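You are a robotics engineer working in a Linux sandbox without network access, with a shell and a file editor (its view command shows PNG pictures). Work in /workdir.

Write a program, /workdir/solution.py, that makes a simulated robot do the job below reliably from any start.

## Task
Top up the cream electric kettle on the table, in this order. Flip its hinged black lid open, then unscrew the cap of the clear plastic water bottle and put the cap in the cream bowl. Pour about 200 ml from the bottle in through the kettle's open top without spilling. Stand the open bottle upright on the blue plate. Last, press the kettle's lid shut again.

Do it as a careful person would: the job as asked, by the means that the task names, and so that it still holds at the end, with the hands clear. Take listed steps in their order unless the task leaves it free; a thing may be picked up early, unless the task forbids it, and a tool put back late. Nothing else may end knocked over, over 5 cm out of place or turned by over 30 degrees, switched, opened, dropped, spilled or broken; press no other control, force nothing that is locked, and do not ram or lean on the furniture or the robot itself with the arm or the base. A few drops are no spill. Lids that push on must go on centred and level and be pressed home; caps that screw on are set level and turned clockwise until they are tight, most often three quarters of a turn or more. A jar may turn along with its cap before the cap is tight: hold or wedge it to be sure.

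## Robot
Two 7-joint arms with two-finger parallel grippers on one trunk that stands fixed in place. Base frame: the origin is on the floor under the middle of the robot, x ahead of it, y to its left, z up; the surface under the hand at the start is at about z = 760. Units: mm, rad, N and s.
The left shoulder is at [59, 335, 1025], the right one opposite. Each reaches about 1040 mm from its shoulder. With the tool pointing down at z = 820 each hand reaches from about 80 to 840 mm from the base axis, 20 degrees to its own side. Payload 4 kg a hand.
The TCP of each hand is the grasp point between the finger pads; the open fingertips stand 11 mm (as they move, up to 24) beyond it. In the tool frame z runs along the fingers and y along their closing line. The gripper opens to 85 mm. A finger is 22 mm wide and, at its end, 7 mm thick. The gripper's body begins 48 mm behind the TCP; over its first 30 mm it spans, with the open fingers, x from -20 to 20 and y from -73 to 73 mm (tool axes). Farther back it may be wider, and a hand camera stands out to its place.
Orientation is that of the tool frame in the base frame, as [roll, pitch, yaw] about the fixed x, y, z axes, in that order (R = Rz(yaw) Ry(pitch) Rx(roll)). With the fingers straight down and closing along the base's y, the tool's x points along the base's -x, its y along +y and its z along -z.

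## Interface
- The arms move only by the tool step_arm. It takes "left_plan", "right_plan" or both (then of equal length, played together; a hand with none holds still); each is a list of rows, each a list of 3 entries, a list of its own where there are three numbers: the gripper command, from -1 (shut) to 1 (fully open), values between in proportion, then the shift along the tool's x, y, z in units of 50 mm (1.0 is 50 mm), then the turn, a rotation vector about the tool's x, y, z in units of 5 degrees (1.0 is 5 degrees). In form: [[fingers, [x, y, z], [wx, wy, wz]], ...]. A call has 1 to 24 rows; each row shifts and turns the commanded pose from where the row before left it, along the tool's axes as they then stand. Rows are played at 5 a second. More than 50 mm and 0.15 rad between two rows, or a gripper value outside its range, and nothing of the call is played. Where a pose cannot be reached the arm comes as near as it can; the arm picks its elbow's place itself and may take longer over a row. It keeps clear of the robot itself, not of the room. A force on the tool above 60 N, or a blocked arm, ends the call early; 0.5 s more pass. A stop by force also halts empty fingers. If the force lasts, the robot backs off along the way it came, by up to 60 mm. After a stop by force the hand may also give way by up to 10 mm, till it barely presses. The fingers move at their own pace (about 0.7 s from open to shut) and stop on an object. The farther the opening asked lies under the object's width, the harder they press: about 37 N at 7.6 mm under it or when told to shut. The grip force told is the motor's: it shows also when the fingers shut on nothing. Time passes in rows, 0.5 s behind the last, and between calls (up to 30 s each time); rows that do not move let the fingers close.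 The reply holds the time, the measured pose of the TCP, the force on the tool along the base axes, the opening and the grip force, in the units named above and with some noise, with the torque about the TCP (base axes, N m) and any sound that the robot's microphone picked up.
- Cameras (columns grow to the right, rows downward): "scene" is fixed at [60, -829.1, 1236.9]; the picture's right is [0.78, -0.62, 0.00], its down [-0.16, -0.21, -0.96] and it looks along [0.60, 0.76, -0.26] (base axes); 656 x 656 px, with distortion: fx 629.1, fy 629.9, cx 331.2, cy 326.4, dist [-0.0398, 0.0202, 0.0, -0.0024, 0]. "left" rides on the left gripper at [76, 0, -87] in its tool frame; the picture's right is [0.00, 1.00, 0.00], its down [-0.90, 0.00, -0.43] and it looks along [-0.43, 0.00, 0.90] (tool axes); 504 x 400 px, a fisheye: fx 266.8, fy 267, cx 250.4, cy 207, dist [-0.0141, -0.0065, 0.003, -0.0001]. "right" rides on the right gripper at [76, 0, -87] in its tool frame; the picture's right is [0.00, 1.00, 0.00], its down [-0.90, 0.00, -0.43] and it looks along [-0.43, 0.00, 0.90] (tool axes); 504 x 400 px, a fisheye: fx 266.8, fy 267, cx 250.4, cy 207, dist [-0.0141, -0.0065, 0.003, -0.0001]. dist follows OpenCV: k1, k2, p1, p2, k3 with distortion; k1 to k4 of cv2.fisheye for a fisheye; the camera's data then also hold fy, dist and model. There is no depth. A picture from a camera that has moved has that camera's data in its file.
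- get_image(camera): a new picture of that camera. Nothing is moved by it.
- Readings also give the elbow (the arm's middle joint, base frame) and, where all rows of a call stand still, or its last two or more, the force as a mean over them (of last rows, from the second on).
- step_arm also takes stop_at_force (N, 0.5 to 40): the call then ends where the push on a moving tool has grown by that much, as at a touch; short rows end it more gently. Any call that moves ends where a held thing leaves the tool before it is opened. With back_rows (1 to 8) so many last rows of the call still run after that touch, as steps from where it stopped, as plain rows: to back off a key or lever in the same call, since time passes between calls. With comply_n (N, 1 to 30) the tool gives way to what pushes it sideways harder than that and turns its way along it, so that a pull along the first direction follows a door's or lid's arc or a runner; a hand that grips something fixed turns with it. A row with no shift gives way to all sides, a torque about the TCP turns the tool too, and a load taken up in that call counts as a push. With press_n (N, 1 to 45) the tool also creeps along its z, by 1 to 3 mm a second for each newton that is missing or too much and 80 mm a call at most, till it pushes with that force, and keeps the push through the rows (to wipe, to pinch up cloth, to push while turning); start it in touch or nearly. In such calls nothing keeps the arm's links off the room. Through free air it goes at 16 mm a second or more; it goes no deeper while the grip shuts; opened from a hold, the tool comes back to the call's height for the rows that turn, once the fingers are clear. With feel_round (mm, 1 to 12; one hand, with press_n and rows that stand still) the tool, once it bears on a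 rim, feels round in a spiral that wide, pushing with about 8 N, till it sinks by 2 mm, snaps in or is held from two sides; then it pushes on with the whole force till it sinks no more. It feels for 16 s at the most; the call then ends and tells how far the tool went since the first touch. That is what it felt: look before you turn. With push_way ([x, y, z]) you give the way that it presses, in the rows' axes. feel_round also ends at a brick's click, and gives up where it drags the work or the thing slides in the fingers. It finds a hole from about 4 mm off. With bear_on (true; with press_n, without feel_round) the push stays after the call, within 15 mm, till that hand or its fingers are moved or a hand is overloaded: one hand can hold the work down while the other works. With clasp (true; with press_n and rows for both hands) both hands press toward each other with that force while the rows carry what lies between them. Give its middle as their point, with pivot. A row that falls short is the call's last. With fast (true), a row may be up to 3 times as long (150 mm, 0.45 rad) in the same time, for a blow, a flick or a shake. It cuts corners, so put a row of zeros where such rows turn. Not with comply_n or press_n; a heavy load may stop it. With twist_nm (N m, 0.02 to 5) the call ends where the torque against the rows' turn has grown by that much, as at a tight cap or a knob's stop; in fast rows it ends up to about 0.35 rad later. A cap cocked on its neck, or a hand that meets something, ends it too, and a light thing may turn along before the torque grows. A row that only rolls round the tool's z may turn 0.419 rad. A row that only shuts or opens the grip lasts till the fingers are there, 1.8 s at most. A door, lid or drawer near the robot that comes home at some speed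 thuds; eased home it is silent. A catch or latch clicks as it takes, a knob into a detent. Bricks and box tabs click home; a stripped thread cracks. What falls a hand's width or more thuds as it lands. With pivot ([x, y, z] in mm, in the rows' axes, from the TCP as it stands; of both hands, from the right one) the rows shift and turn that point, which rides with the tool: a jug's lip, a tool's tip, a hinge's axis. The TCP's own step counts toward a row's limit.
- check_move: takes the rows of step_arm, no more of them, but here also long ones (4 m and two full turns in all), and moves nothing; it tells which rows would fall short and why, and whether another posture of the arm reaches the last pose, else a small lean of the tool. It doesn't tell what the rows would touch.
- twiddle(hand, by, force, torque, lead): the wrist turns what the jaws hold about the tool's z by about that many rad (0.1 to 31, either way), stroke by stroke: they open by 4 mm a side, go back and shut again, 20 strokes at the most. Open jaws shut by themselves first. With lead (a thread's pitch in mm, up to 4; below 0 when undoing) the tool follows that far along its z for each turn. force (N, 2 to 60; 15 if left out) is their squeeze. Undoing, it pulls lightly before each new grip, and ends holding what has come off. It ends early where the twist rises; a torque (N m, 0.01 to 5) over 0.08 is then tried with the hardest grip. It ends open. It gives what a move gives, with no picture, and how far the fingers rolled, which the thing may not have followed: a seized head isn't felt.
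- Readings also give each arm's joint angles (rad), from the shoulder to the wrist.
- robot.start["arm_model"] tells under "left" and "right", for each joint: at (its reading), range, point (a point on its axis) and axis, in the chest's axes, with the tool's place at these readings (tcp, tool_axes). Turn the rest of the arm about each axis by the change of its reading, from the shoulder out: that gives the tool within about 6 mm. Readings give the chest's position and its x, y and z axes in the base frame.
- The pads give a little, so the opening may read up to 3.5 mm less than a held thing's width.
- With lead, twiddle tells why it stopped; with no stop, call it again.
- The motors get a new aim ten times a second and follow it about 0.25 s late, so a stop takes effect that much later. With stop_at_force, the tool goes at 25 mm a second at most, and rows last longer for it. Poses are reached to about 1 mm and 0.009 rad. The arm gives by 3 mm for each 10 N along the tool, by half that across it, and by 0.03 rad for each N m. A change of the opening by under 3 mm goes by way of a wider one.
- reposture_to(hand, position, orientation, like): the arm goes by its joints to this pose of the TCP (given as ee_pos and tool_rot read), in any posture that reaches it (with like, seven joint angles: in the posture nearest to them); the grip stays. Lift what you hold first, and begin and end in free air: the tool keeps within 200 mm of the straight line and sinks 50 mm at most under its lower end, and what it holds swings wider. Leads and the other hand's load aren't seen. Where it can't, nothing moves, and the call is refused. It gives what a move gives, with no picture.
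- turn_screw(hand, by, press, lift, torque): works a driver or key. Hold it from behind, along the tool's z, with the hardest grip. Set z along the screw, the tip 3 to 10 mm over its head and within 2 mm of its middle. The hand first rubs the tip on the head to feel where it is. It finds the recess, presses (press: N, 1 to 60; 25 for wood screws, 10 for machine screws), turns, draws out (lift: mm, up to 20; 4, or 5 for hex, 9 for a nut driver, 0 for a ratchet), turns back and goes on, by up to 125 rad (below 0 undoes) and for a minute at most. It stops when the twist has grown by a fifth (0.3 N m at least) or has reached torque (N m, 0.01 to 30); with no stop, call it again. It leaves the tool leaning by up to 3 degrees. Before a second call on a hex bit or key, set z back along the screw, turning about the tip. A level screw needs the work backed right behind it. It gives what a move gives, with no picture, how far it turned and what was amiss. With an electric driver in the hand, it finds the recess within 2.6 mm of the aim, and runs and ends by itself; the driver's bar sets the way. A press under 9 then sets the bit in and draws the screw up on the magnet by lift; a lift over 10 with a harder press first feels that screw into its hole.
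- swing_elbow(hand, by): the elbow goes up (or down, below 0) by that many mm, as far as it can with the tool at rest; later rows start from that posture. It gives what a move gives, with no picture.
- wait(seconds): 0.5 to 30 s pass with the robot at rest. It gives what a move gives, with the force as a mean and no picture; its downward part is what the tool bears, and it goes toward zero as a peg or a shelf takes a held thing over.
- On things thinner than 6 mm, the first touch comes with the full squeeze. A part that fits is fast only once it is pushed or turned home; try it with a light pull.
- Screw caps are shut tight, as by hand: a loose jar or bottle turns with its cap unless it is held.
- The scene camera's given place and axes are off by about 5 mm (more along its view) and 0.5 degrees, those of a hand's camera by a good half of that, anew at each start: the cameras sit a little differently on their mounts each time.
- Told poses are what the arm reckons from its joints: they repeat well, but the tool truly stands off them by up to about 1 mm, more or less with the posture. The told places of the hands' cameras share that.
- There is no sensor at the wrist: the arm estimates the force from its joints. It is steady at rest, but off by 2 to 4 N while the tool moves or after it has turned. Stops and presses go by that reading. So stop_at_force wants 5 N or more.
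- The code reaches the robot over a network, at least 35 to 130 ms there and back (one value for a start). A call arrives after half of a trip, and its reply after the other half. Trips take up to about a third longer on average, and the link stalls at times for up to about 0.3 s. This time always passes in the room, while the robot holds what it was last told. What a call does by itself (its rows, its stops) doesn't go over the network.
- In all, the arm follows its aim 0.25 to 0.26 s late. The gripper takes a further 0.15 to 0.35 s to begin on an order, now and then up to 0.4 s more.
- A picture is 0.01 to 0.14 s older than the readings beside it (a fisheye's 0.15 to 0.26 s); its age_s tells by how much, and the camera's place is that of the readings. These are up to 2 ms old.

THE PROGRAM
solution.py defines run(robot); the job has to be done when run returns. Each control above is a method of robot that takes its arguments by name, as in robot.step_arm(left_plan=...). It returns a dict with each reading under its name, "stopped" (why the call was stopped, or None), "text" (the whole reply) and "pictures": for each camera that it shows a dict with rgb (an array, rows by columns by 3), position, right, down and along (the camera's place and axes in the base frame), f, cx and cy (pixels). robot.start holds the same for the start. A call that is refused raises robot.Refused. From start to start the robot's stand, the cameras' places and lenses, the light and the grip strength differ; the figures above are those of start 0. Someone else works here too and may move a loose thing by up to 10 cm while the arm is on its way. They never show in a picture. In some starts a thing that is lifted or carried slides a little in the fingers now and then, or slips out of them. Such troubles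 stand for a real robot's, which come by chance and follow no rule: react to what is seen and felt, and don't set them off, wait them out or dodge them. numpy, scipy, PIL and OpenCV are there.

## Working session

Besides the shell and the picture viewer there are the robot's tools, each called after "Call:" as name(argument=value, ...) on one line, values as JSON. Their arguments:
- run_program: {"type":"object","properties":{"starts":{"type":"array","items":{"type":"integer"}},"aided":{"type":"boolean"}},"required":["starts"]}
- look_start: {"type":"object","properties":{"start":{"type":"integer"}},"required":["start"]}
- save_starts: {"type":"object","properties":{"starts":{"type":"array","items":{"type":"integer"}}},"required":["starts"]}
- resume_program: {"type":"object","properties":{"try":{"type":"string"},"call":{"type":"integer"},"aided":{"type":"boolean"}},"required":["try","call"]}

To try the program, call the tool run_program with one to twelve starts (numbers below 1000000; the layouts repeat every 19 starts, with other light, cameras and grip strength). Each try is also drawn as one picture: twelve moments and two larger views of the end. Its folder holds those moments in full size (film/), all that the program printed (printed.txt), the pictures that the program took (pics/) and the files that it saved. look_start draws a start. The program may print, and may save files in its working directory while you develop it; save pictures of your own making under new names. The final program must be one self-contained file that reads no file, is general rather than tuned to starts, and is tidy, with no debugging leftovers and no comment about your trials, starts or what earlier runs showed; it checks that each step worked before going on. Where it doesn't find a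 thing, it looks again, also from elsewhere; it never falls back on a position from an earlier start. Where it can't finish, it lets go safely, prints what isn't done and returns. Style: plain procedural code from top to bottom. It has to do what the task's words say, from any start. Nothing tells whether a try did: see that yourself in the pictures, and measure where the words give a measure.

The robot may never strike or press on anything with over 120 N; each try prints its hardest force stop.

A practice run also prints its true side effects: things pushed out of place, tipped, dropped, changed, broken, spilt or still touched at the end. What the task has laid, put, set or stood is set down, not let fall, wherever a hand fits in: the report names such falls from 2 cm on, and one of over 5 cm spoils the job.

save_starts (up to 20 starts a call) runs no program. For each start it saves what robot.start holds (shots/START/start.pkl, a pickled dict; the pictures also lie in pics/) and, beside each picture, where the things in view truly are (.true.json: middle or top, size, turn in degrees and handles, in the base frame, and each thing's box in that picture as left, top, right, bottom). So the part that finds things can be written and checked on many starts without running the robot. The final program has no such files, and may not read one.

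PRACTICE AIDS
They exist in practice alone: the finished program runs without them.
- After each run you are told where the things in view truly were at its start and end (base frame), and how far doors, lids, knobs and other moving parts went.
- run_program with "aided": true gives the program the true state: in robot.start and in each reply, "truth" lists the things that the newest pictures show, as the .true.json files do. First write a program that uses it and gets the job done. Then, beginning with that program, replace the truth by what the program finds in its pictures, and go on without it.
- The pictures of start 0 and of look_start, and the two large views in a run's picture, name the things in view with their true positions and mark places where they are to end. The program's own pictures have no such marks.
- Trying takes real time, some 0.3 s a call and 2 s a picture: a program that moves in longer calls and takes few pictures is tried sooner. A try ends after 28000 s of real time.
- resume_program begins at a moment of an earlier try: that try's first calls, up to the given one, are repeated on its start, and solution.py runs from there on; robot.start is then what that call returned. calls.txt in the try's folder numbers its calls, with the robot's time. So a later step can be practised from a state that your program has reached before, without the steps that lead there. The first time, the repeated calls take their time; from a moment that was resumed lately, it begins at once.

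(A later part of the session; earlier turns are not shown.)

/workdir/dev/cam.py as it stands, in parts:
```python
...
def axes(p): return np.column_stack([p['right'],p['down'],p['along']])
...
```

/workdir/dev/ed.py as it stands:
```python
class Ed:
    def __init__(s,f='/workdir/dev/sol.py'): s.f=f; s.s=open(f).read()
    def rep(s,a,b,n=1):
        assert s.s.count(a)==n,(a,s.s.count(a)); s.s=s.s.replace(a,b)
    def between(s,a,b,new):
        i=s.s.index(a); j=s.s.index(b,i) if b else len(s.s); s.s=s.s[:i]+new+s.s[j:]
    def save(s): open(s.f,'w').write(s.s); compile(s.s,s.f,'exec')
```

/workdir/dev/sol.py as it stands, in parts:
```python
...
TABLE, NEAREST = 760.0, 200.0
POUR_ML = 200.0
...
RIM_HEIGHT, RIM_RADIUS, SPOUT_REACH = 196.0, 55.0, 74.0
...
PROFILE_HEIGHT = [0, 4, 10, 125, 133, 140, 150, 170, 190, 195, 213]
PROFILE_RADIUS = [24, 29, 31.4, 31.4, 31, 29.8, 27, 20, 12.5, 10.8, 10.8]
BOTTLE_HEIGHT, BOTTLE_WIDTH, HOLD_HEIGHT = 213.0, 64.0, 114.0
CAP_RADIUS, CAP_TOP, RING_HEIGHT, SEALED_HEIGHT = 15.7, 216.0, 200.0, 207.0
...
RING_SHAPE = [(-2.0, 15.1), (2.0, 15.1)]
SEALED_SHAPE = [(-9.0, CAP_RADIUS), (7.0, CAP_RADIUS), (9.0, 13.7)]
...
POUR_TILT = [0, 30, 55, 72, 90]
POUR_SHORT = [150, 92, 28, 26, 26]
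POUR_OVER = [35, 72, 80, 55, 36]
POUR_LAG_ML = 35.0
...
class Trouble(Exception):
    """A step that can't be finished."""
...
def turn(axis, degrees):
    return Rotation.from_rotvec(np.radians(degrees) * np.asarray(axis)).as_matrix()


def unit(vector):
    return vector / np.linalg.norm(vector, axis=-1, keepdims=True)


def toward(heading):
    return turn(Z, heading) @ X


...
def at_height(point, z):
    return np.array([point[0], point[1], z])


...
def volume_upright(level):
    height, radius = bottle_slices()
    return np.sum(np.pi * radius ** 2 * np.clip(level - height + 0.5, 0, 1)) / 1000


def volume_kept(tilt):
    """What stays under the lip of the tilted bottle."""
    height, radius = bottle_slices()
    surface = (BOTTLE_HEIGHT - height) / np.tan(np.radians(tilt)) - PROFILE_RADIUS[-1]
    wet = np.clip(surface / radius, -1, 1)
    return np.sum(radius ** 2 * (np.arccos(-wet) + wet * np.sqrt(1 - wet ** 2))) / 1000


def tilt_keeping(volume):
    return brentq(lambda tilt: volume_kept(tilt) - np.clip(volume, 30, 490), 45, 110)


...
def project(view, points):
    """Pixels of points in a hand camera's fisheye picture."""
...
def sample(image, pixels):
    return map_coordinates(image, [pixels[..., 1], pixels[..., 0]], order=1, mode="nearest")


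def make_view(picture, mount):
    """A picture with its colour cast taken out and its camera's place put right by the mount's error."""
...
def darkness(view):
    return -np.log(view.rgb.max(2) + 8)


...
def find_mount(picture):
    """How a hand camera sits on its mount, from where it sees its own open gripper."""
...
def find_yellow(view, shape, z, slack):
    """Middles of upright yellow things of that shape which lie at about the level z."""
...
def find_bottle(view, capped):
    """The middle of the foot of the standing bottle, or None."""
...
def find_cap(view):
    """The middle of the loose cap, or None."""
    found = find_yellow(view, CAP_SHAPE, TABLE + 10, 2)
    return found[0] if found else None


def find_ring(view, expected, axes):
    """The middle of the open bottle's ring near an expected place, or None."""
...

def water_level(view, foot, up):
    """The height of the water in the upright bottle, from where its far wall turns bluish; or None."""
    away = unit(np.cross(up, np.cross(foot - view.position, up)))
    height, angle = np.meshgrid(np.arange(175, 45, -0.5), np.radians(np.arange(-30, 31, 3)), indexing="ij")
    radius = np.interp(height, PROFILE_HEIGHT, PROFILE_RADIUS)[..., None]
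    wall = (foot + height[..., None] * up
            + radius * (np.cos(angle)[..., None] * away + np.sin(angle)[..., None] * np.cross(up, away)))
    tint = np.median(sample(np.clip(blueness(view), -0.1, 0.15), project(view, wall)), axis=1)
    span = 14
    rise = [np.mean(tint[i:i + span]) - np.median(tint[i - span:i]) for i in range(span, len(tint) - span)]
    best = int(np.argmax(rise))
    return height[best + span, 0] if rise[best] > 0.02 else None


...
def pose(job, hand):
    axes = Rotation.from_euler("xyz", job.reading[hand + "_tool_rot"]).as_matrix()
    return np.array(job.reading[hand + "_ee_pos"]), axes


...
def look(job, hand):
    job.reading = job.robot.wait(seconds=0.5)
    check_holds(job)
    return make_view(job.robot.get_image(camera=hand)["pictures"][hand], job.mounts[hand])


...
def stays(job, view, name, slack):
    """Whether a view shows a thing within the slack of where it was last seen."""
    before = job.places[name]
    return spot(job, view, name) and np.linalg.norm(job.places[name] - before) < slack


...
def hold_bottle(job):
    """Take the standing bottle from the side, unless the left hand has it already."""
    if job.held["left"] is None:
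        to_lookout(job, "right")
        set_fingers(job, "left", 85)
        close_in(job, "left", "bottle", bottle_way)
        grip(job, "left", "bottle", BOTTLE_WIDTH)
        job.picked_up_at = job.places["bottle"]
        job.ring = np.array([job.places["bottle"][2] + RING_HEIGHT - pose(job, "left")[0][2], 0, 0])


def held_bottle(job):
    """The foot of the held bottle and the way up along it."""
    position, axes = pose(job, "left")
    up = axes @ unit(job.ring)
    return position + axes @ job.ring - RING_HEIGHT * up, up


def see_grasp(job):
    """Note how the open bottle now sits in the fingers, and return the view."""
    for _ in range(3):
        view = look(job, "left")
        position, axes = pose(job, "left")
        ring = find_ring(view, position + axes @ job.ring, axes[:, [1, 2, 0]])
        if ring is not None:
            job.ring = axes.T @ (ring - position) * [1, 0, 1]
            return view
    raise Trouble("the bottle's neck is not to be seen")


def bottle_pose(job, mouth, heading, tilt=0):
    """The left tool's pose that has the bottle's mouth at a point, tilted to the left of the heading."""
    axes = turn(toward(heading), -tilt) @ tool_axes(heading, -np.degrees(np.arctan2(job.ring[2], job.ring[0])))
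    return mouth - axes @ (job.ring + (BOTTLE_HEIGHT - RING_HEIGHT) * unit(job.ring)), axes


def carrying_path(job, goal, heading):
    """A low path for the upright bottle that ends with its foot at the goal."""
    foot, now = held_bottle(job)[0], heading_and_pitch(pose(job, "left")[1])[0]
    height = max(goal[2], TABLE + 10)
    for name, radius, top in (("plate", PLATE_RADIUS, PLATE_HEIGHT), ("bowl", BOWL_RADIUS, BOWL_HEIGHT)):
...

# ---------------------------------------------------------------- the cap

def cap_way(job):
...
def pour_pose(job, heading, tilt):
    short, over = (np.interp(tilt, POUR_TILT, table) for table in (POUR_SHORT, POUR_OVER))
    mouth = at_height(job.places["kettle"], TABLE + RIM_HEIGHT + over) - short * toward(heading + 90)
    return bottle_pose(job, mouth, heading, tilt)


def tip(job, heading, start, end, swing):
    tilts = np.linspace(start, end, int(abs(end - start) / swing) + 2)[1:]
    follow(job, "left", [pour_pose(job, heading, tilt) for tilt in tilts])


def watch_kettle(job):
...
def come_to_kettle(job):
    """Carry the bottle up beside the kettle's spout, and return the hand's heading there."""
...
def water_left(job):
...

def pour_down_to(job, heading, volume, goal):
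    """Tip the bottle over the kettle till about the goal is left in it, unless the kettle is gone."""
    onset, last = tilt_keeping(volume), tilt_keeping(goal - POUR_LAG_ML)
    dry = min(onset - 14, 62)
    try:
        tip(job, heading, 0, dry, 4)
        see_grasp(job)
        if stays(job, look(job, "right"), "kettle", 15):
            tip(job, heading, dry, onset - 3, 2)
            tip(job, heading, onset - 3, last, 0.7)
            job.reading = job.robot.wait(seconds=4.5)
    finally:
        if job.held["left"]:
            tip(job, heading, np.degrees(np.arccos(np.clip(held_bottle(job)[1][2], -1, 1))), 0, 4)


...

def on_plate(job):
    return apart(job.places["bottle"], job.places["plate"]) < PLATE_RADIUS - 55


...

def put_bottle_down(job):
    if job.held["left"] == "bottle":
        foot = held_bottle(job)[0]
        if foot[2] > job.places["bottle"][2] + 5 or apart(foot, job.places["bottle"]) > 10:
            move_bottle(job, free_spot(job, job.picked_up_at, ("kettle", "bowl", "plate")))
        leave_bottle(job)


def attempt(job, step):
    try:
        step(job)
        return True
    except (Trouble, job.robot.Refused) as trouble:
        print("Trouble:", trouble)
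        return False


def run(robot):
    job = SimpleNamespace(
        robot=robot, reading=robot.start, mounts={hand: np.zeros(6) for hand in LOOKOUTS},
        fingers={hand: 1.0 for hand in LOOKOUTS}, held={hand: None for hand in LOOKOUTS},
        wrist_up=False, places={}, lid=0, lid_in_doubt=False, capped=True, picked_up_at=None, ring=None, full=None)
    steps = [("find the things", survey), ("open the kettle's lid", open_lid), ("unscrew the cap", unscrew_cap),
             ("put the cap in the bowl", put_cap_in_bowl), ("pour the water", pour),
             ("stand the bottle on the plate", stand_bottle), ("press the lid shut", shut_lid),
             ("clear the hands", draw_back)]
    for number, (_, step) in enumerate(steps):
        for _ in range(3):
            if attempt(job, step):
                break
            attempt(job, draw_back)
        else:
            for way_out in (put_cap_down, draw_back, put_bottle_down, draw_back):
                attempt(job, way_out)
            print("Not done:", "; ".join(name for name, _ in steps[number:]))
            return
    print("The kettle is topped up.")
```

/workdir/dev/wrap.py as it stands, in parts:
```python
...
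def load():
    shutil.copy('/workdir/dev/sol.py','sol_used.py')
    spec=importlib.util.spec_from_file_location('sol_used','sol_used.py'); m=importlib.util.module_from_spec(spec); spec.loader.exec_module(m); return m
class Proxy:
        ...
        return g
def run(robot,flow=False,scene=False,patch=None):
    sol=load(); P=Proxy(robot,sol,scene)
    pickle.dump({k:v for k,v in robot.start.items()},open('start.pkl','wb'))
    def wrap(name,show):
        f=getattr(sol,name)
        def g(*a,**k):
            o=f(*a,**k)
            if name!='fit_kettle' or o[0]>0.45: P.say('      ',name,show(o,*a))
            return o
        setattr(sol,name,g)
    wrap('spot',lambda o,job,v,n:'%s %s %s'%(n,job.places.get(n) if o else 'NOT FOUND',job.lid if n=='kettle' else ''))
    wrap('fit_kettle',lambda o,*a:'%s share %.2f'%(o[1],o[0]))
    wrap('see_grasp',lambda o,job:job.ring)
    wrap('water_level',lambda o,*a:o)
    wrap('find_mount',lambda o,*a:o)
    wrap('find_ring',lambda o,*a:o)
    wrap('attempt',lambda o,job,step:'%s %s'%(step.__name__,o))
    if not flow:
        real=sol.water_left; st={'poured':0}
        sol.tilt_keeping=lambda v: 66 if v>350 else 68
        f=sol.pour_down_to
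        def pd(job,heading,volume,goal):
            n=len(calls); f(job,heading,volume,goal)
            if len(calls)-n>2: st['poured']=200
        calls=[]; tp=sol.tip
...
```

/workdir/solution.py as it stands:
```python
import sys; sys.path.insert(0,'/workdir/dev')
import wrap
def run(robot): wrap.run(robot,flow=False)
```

```bash
cd /workdir; python3 - <<'E'
import sys; sys.path.insert(0,'/workdir/dev')
from ed import Ed
e=Ed()
e.rep("POUR_SHORT = [150, 92, 28, 26, 26]","POUR_SHORT = [150, 102, 46, 28, 26]")
e.rep("POUR_OVER = [35, 72, 80, 55, 36]","POUR_OVER = [35, 80, 92, 68, 42]")
e.rep('''def water_level(view, foot, up):''','''def find_axis(view, ring, axes):
    """The way up along the held bottle, from its ring and the faint bright outline of its body."""
    bright, height = -darkness(view), np.arange(110.0, 140.0)[:, None]
    radius = np.interp(height, PROFILE_HEIGHT, PROFILE_RADIUS) + WALL

    def standing_out(lean):
        spine = ring + (height - RING_HEIGHT) * (turn(axes[:, 1], lean) @ axes[:, 0])
        ahead = (spine - view.position) @ axes[:, [2]]
        aside, nearer = np.sqrt(1 - (radius / ahead) ** 2) * axes[:, 1], radius / ahead * axes[:, 2]
        fall = 0
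        for side in (-1, 1):
            pixels = project(view, spine + radius * (side * aside - nearer))
            fall += np.clip(sample(bright, pixels - [side, 0]) - sample(bright, pixels + [side, 0]), 0, 0.12).mean()
        return fall - 0.002 * abs(lean)

    return turn(axes[:, 1], max(np.arange(-15, 15.1, 0.5), key=standing_out)) @ axes[:, 0]


def water_level(view, foot, up):''')
e.rep("BOTTLE_HEIGHT, BOTTLE_WIDTH, HOLD_HEIGHT = 213.0, 64.0, 114.0","BOTTLE_HEIGHT, BOTTLE_WIDTH, WALL, HOLD_HEIGHT = 213.0, 64.0, 0.8, 114.0")
e.rep('''        job.ring = np.array([job.places["bottle"][2] + RING_HEIGHT - pose(job, "left")[0][2], 0, 0])
''','''        job.ring, job.up = (job.places["bottle"][2] + RING_HEIGHT - pose(job, "left")[0][2]) * X, X
''')
e.rep("    up = axes @ unit(job.ring)\n","    up = axes @ job.up\n")
e.rep('''            job.ring = axes.T @ (ring - position) * [1, 0, 1]
            return view
    raise Trouble("the bottle's neck is not to be seen")
''','''            job.ring = axes.T @ (ring - position) * [1, 0, 1]
            if axes[2, 0] > 0.9:
                job.up = axes.T @ find_axis(view, ring, axes)
            return view
    raise Trouble("the bottle's neck is not to be seen")


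def slide(job):
    """How far the bottle has slid in the fingers, along the tool's axes."""
    return job.ring - (RING_HEIGHT - HOLD_HEIGHT) * job.up


def sits_badly(job):
    return np.any(np.abs(slide(job)) > [15, 15, 10]) or abs(job.up[2]) > 0.17
''')
e.rep('''np.degrees(np.arctan2(job.ring[2], job.ring[0])))
    return mouth - axes @ (job.ring + (BOTTLE_HEIGHT - RING_HEIGHT) * unit(job.ring)), axes''','''np.degrees(np.arctan2(job.up[2], job.up[0])))
    return mouth - axes @ (job.ring + (BOTTLE_HEIGHT - RING_HEIGHT) * job.up), axes''')
e.rep('''    mouth = at_height(job.places["kettle"], TABLE + RIM_HEIGHT + over) - short * toward(heading + 90)
''','''    over += 0.7 * max(-slide(job)[0], 0)
    mouth = at_height(job.places["kettle"], TABLE + RIM_HEIGHT + over) - short * toward(heading + 90)
''')
e.between('def pour_down_to(','def on_plate(','''def ready_to_pour(job):
    return not sits_badly(job) and stays(job, look(job, "right"), "kettle", 15)


def pour_down_to(job, heading, volume, goal):
    """Tip the bottle over the kettle till about the goal is left in it; False if a last look forbids it."""
    onset, last = tilt_keeping(volume), tilt_keeping(goal - POUR_LAG_ML)
    dry = min(onset - 14, 62)
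    try:
        tip(job, heading, 0, dry, 4)
        see_grasp(job)
        if not ready_to_pour(job):
            return False
        tip(job, heading, dry, onset - 3, 2)
        tip(job, heading, onset - 3, last, 0.7)
        job.reading = job.robot.wait(seconds=4.5)
        return True
    finally:
        if job.held["left"]:
            tip(job, heading, np.degrees(np.arccos(np.clip(held_bottle(job)[1][2], -1, 1))), 0, 4)


def pour(job):
    for _ in range(4):
        hold_bottle(job)
        watch_kettle(job)
        heading = come_to_kettle(job)
        for _ in range(3):
            volume = water_left(job)
            job.full = job.full or volume
            if job.full - volume > POUR_ML - 20:
                print(f"Poured about {job.full - volume:.0f} ml.")
                return
            if not (ready_to_pour(job) and pour_down_to(job, heading, volume, job.full - POUR_ML)):
                break
        if sits_badly(job):
            put_bottle_down(job)
    raise Trouble("too little has been poured")


''')
i=e.s.index('def put_bottle_down(job):'); j=e.s.index('def attempt(')
blk=e.s[i:j]; e.s=e.s[:i]+e.s[j:]
e.rep('''# ---------------------------------------------------------------- the cap
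''',blk+'''# ---------------------------------------------------------------- the cap
''')
e.rep('''        wrist_up=False, places={}, lid=0, lid_in_doubt=False, capped=True, picked_up_at=None, ring=None, full=None)''','''        wrist_up=False, places={}, lid=0, lid_in_doubt=False, capped=True,
        picked_up_at=None, ring=None, up=None, full=None)''')
e.save()
e=Ed('/workdir/dev/wrap.py')
e.rep("lambda o,job:job.ring)","lambda o,job:'%s lean %.1f'%(job.ring,np.degrees(job.up[2])))")
e.rep("n=len(calls); f(job,heading,volume,goal)\n            if len(calls)-n>2: st['poured']=200","o=f(job,heading,volume,goal)\n            if o: st['poured']=200\n            return o")
e.save()
E
cat > dev/t8.py <<'E'
import sys,time; sys.path.insert(0,'/workdir/dev')
from sol import *; import pickle,sol,glob
np.set_printoptions(precision=1,suppress=True,linewidth=200)
def L(f): return pickle.load(open(f,'rb'))
for d in sorted(glob.glob(sys.argv[1])):
    s=L(d+'/start.pkl'); M=find_mount(s['pictures']['left']); out=[]
    for f in sorted(glob.glob(d+'/v*_l.pkl')):
        p=L(f)
        if 'see_grasp' not in p['stack']: continue
        v=make_view(p['pic'],M); job=SimpleNamespace(reading=p['r']); pos,ax=pose(job,'left')
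        ring=find_ring(v,pos+86*ax[:,0],ax[:,[1,2,0]])
        if ring is None: print(f,'no ring'); continue
        if ax[2,0]<0.9: continue
        up=find_axis(v,ring,ax); out.append('%s %.1f L%s'%(f[-10:-6],np.degrees(up@ax[:,2]),water_level(v,ring-200*up,up)))
    print(d,out)
E
python3 dev/t8.py 'runs/01*'; python3 -c "
import sys; sys.path.insert(0,'dev')
from sol import *
print(volume_upright(139.5),[(t,round(volume_kept(t))) for t in range(72,92,2)])"
sed -i 's/flow=False/flow=True/' solution.py
```

```text
runs/010_start0 ['v074 -0.0 L140.0', 'v081 0.0 L139.5', 'v094 -0.5 L138.5']
runs/010_start1 []
runs/011_start2 ['v084 -0.5 L139.5', 'v098 -0.5 L139.0', 'v112 -0.5 L139.0']
runs/011_start4 ['v068 0.0 L140.0', 'v075 0.0 L139.0', 'v088 -0.0 L138.5', 'v097 -0.0 L139.0']
runs/011_start6 []
runs/012_start2 ['v069 -0.5 L139.0', 'v076 0.5 L140.0', 'v089 0.5 L139.5', 'v098 -0.5 L139.0']
runs/012_start6 ['v069 -0.0 L139.5', 'v076 1.0 L140.5', 'v089 1.0 L139.0', 'v098 -0.5 L140.5']
runs/012_start7 ['v070 0.5 L140.0', 'v077 0.5 L139.5', 'v090 1.0 L139.5', 'v099 0.5 L139.0']
runs/012_start8 ['v070 0.0 L139.5', 'v077 0.5 L140.5', 'v090 0.5 L139.5', 'v099 -1.0 L139.5']
425.6488669652217 [(72, 462), (74, 447), (76, 428), (78, 401), (80, 365), (82, 323), (84, 277), (86, 230), (88, 183), (90, 138)]
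```

Call:
run_program(starts=[6,9], aided=true)

```text
start 6: the program ran to its end; ended at 254 s after 164 calls; force stops 0; side effects: none; picture: runs/013_start6/film.png
truly, at the start (base frame, mm): electric kettle lid middle [619.0, 133.0, 959.0], turned to -0.0 degrees (shut 0.0, open 82.0); water bottle middle [590.0, -120.0, 866.0], turned 90.0 degrees; electric kettle middle [620.0, 161.0, 858.0], turned 90.0 degrees; side plate middle [710.0, -330.0, 770.0], turned 90.0 degrees; lid middle [590.0, -120.0, 970.0], turned 90.0 degrees
truly, at the end (base frame, mm): electric kettle lid middle [620.0, 135.0, 959.0], turned to -0.0 degrees (shut 0.0, open 82.0); water bottle middle [711.0, -337.0, 873.0], turned 86.0 degrees; electric kettle middle [620.0, 163.0, 858.0], turned 90.0 degrees; side plate middle [710.0, -330.0, 770.0], turned 90.0 degrees; cereal bowl middle [490.0, -300.0, 794.0], turned 90.0 degrees; lid middle [489.0, -300.0, 774.0], turned -25.0 degrees
truly, parts that move: electric kettle lid turns from 0 (shut) to 82 (open) degrees: -0 at the start, -0 to 82 on the way, -0 at the end; electric kettle switch turns from 0 (shut) to 14 (open) degrees: -0 at the start, -0 to -0 on the way, 0 at the end
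Poured about 195 ml.
Trouble: the bottle does not stand on the plate
The kettle is topped up.
real 516 s

start 9: the program ran to its end; ended at 217 s after 132 calls; force stops 0; side effects: none; picture: runs/013_start9/film.png
truly, at the start (base frame, mm): electric kettle lid middle [619.0, 134.0, 959.0], turned to -0.0 degrees (shut 0.0, open 82.0); water bottle middle [590.0, -120.0, 866.0], turned 90.0 degrees; electric kettle middle [620.0, 162.0, 858.0], turned 90.0 degrees; side plate middle [710.0, -330.0, 770.0], turned 90.0 degrees; lid middle [590.0, -120.0, 970.0], turned 90.0 degrees; cereal bowl middle [490.0, -300.0, 794.0], turned 90.0 degrees
truly, at the end (base frame, mm): electric kettle lid middle [621.0, 135.0, 959.0], turned to -0.0 degrees (shut 0.0, open 82.0); water bottle middle [708.0, -333.0, 873.0], turned 88.0 degrees; electric kettle middle [622.0, 163.0, 858.0], turned 89.0 degrees; side plate middle [710.0, -330.0, 770.0], turned 90.0 degrees; cereal bowl middle [490.0, -300.0, 794.0], turned 90.0 degrees; lid middle [488.0, -299.0, 774.0], turned -26.0 degrees
truly, parts that move: electric kettle lid turns from 0 (shut) to 82 (open) degrees: -0 at the start, -0 to 82 on the way, -0 at the end; electric kettle switch turns from 0 (shut) to 14 (open) degrees: -0 at the start, -0 to -0 on the way, 0 at the end
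Poured about 205 ml.
The kettle is topped up.
real 426 s
```

```bash
cd /workdir; sed -n '/attempt put_cap/,/attempt stand_bottle True/p' runs/013_start6/log.txt | grep -v "fit_kettle\|find_ring" | sed 's/unscrew_cap\///; s/stand_bottle\///;s/put_cap_in_bowl\///; s/ el \[.*q \[[^]]*\]//' | cut -c1-190; grep "see_grasp \[\|water_level" runs/013_start9/log.txt
```

```text
       attempt put_cap_in_bowl True
68 t=118.3 pour/watch_kettle/to_watch R 23 p [ 546.  -137.2 1148.9] F [ 0.2 -2.7 -1.5] gap 41.9  
70   pic v070_r pour/watch_kettle
       spot kettle [623.6 133.4  89.5] 82.0
72 t=123.0 pour/come_to_kettle L 13 p [622.4 -17.1 892.5] F [-0.3 -0.5 -7. ] gap 62.0  
74   pic v074_l pour/water_left/see_grasp
      TRUTH moved water bottle [590.0, -120.0, 866.0] -> [620.0, -17.0, 885.0] yaw 131.0 tilt 0 now None
       see_grasp [84.2 -0.  -1.9] lean 0.0
       water_level 139.0
76   pic v076_r pour/ready_to_pour
       spot kettle [623.6 133.5  89.6] 82.0
77 t=129.4 pour/pour_down_to/tip L 16 p [624.9   9.7 993.6] F [-1.9 -0.3 -7.7] gap 62.0  
79   pic v079_l pour/pour_down_to/see_grasp
      TRUTH moved water bottle [620.0, -17.0, 885.0] -> [621.0, 1.0, 991.0] yaw 151.0 tilt 62 now None
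       see_grasp [85.7 -0.   0.1] lean 0.0
81   pic v081_r pour/pour_down_to/ready_to_pour
       spot kettle [624.  133.8  89.8] 82.0
82 t=133.9 pour/pour_down_to/tip L 6 p [622.3  11.7 994.2] F [-1.1 -0.5 -6.7] gap 62.0  
83 t=138.7 pour/pour_down_to/tip L 21 p [622.9   8.7 997.8] F [-2.4  0.2 -4.9] gap 62.0  
85 t=148.9 pour/pour_down_to/tip L 22 p [623.3 -16.4 891.9] F [-0.6  0.5 -3.1] gap 62.0  
87   pic v087_l pour/water_left/see_grasp
      TRUTH moved water bottle [621.0, 1.0, 991.0] -> [620.0, -17.0, 884.0] yaw 131.0 tilt 0 now None
       see_grasp [84.2 -0.  -2.2] lean 0.5
       water_level 75.5
       attempt pour True
88 t=155.2 to_lookout R 22 p [ 430.7 -350.9 1199.7] F [ 0.  -2.6 -1.2] gap 41.9  
90   pic v090_r search
       spot plate [ 709.7 -334.4  760. ] 
92 t=161.7 carry_over L 19 p [ 710.8 -336.7  904.6] F [-1.2  1.7 -4.1] gap 62.0  
94   pic v094_r stand_bottle
      TRUTH moved water bottle [620.0, -17.0, 884.0] -> [709.0, -334.0, 898.0] yaw 86.0 tilt 1 now None
       spot plate [ 709.1 -335.1  760. ] 
96   pic v096_l lower_bottle/see_grasp
       see_grasp [84.5 -0.  -3. ] lean 0.0
97 t=165.5 lower_bottle/lower L 1 p [ 710.9 -336.8  897.5] F [-0.1 -0.3 -2.2] gap 62.0  
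98 t=167.7 lower_bottle/lower L 8 p [ 711.5 -337.2  879.9] F [-0.6  0.5  2.6] gap 62.0  
100   pic v100_r search
      TRUTH moved water bottle [709.0, -334.0, 898.0] -> [710.0, -335.0, 873.0] yaw 86.0 tilt 0 now None
       spot plate [ 709.3 -334.8  760. ] 
102 t=171.4 carry_over L 4 p [ 711.4 -336.8  899. ] F [ 0.8 -1.2 -3.7] gap 62.0  
104   pic v104_r stand_bottle
      TRUTH moved water bottle [710.0, -335.0, 873.0] -> [710.0, -334.0, 892.0] yaw 86.0 tilt 0 now None
       spot plate [ 709.3 -335.   760. ] 
106   pic v106_l lower_bottle/see_grasp
       see_grasp [84.4 -0.  -2.7] lean 0.5
107 t=175.3 lower_bottle/lower L 1 p [ 711.2 -338.4  896.4] F [-0.5  1.  -1.7] gap 62.0  
108 t=177.3 lower_bottle/lower L 7 p [ 712.3 -337.5  880.1] F [-1.1  0.8  3. ] gap 62.0  
110   pic v110_r search
      TRUTH moved water bottle [710.0, -334.0, 892.0] -> [711.0, -335.0, 873.0] yaw 86.0 tilt 0 now None
       spot plate [ 709.2 -334.8  760. ] 
112 t=180.4 carry_over L 4 p [ 711.  -336.8  900.6] F [-0.6  0.7 -3. ] gap 62.0  
114   pic v114_r stand_bottle
      TRUTH moved water bottle [711.0, -335.0, 873.0] -> [709.0, -334.0, 893.0] yaw 86.0 tilt 1 now None
       spot plate [ 709.3 -335.   760. ] 
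116   pic v116_l lower_bottle/see_grasp
       see_grasp [84. -0. -3.] lean -0.0
117 t=184.0 lower_bottle/lower L 1 p [ 711.6 -337.1  896.4] F [ 0.3 -0.9 -1.8] gap 62.0  
118 t=186.1 lower_bottle/lower L 7 p [ 712.  -337.1  880.1] F [-1.2 -0.2  1.3] gap 62.0  
120   pic v120_r search
      TRUTH moved water bottle [709.0, -334.0, 893.0] -> [710.0, -335.0, 873.0] yaw 86.0 tilt 0 now None
       spot plate [ 709.4 -334.8  760. ] 
122 t=189.0 carry_over L 4 p [ 710.3 -336.8  901.2] F [-1.2 -0.1 -3.4] gap 62.0  
124   pic v124_r stand_bottle
      TRUTH moved water bottle [710.0, -335.0, 873.0] -> [709.0, -334.0, 894.0] yaw 86.0 tilt 1 now None
       spot plate [ 709.2 -335.1  760. ] 
126   pic v126_l lower_bottle/see_grasp
       see_grasp [84.4 -0.  -2.9] lean -0.0
127 t=192.8 lower_bottle/lower L 1 p [ 711.2 -337.6  896.6] F [ 0.8 -1.3 -2.4] gap 62.0  
128 t=195.1 lower_bottle/lower L 8 p [ 711.9 -337.6  879.8] F [-2.3  0.7  2.2] gap 62.0  
130   pic v130_r search
      TRUTH moved water bottle [709.0, -334.0, 894.0] -> [710.0, -335.0, 873.0] yaw 86.0 tilt 0 now None
       spot plate [ 709.3 -334.8  760. ] 
       attempt stand_bottle False
       attempt draw_back True
132   pic v132_r search
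       spot plate [ 709.3 -334.8  760. ] 
134 t=199.7 carry_over L 4 p [ 711.3 -336.6  900.6] F [-0.7  0.9 -4.6] gap 62.0  
136   pic v136_r stand_bottle
      TRUTH moved water bottle [710.0, -335.0, 873.0] -> [710.0, -334.0, 893.0] yaw 86.0 tilt 0 now None
       spot plate [ 709.3 -335.1  760. ] 
138   pic v138_l lower_bottle/see_grasp
       see_grasp [84.2 -0.  -2.8] lean 0.5
139 t=203.4 lower_bottle/lower L 1 p [ 711.7 -337.2  896.7] F [-0.7 -1.2 -1.9] gap 62.0  
140 t=206.0 lower_bottle/lower L 7 p [ 712.4 -338.4  880.1] F [ 1.3 -1.   0.3] gap 62.0 stopped in row 7 (left hand): the force on the tool changed by as much as was asked; the c 
141 t=207.4 leave_bottle/release/set_fingers L 1 p [ 712.3 -338.4  880. ] F [0.9 0.  0.4] gap 85.2  
142 t=210.8 leave_bottle L 13 p [ 656.  -280.4  954.4] F [1.1 0.  1.5] gap 85.2  
144   pic v144_l stand_bottle
      TRUTH moved water bottle [710.0, -334.0, 893.0] -> [711.0, -337.0, 873.0] yaw 86.0 tilt 0 now None
       spot bottle [ 719.  -343.8  749.9] 
       attempt stand_bottle True
       see_grasp [84.7 -0.  -1.2] lean 0.0
       water_level 139.0
       see_grasp [85.6 -0.   0.4] lean 0.0
       see_grasp [84.5 -0.  -1.5] lean 0.5
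       water_level 72.5
       see_grasp [84.6 -0.  -1.7] lean 0.5
       see_grasp [84.5 -0.  -2.4] lean -0.0
```

View /workdir/runs/013_start9/film.png

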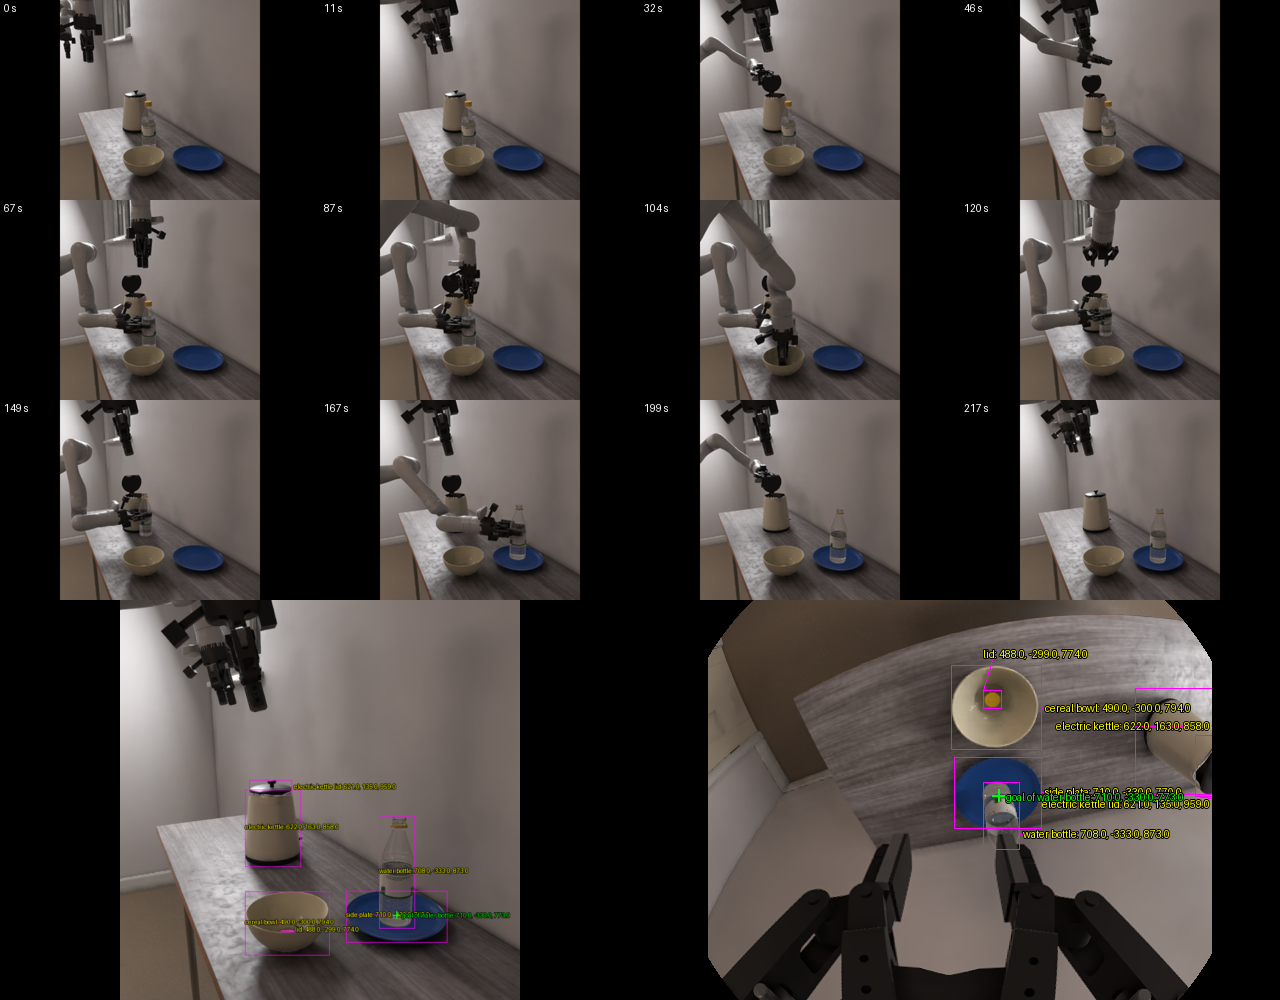

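```bash
cd /workdir; python3 - <<'E'
import sys; sys.path.insert(0,'/workdir/dev')
from ed import Ed
e=Ed()
e.rep("99.0, 19.0, 9.0","99.0, 19.0, 7.0")
e.rep("[(goal - 9 * Z, axes)], 3, touch=6)","[(goal - 16 * Z, axes)], 3, touch=6)")
e.between("def find_bottle(","def find_cap(",'''def find_bottle(view, capped, floor):
    """The middle of the foot of the bottle standing at that level, or None."""
    shape, height = (SEALED_SHAPE, SEALED_HEIGHT) if capped else (RING_SHAPE, RING_HEIGHT)
    found = find_yellow(view, shape, floor + height, 0.3)
    return at_height(found[0], floor) if found else None


''')
e.rep("place = find_bottle(view, job.capped)","place = find_bottle(view, job.capped, job.places.get(name, TABLE * Z)[2])")
e.save()
E
cat > dev/t9.py <<'E'
import sys,time; sys.path.insert(0,'/workdir/dev')
from sol import *; import pickle,sol,glob
np.set_printoptions(precision=1,suppress=True,linewidth=200)
def L(f): return pickle.load(open(f,'rb'))
for d in sorted(glob.glob(sys.argv[1])):
    s=L(d+'/start.pkl'); M={h:find_mount(s['pictures'][h]) for h in('left','right')}; out=[]
    for f in sorted(glob.glob(d+'/v*.pkl')):
        p=L(f); T={t['name']:np.array(t['centre']) for t in p['truth']}
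        h='left' if f.endswith('_l.pkl') else 'right'
        if h=='left' and p['stack'] in(['stand_bottle'],['unscrew_cap']) or p['stack'][:1]==['put_cap_in_bowl'] and 'water bottle' in T:
            v=make_view(p['pic'],M[h]); c=T['water bottle']; o=find_bottle(v,False,c[2]-106)
            out.append('%s %s'%(f[-10:-4],None if o is None else (o-c)[:2]))
    print(d,*out)
E
python3 dev/t9.py 'runs/01[23]*'; sed -i 's/flow=True/flow=False/' solution.py
```

```text
runs/012_start2 v052_l [0.1 0.1] v055_r None v058_r None v065_r None v067_r None v104_l [-1.   2.3]
runs/012_start6 v052_l [1.  0.4] v055_r [-1.9 -4. ] v058_r None v065_r None v067_r None v104_l [-2.7  4.1]
runs/012_start7 v053_l [0.5 0.7] v056_r None v059_r None v066_r None v068_r None v105_l [-1.8  2.3]
runs/012_start8 v053_l [-0.1  1.6] v056_r None v059_r None v066_r None v068_r None v105_l [-2.4  4. ]
runs/013_start6 v052_l [0.7 0.4] v055_r [-1.6 -4.1] v058_r None v065_r None v067_r None v144_l [-3.2  4.5]
runs/013_start9 v052_l [0.3 1.2] v055_r [-3.3 -0.7] v058_r None v065_r None v067_r None v112_l [-1.7  3.9]
```

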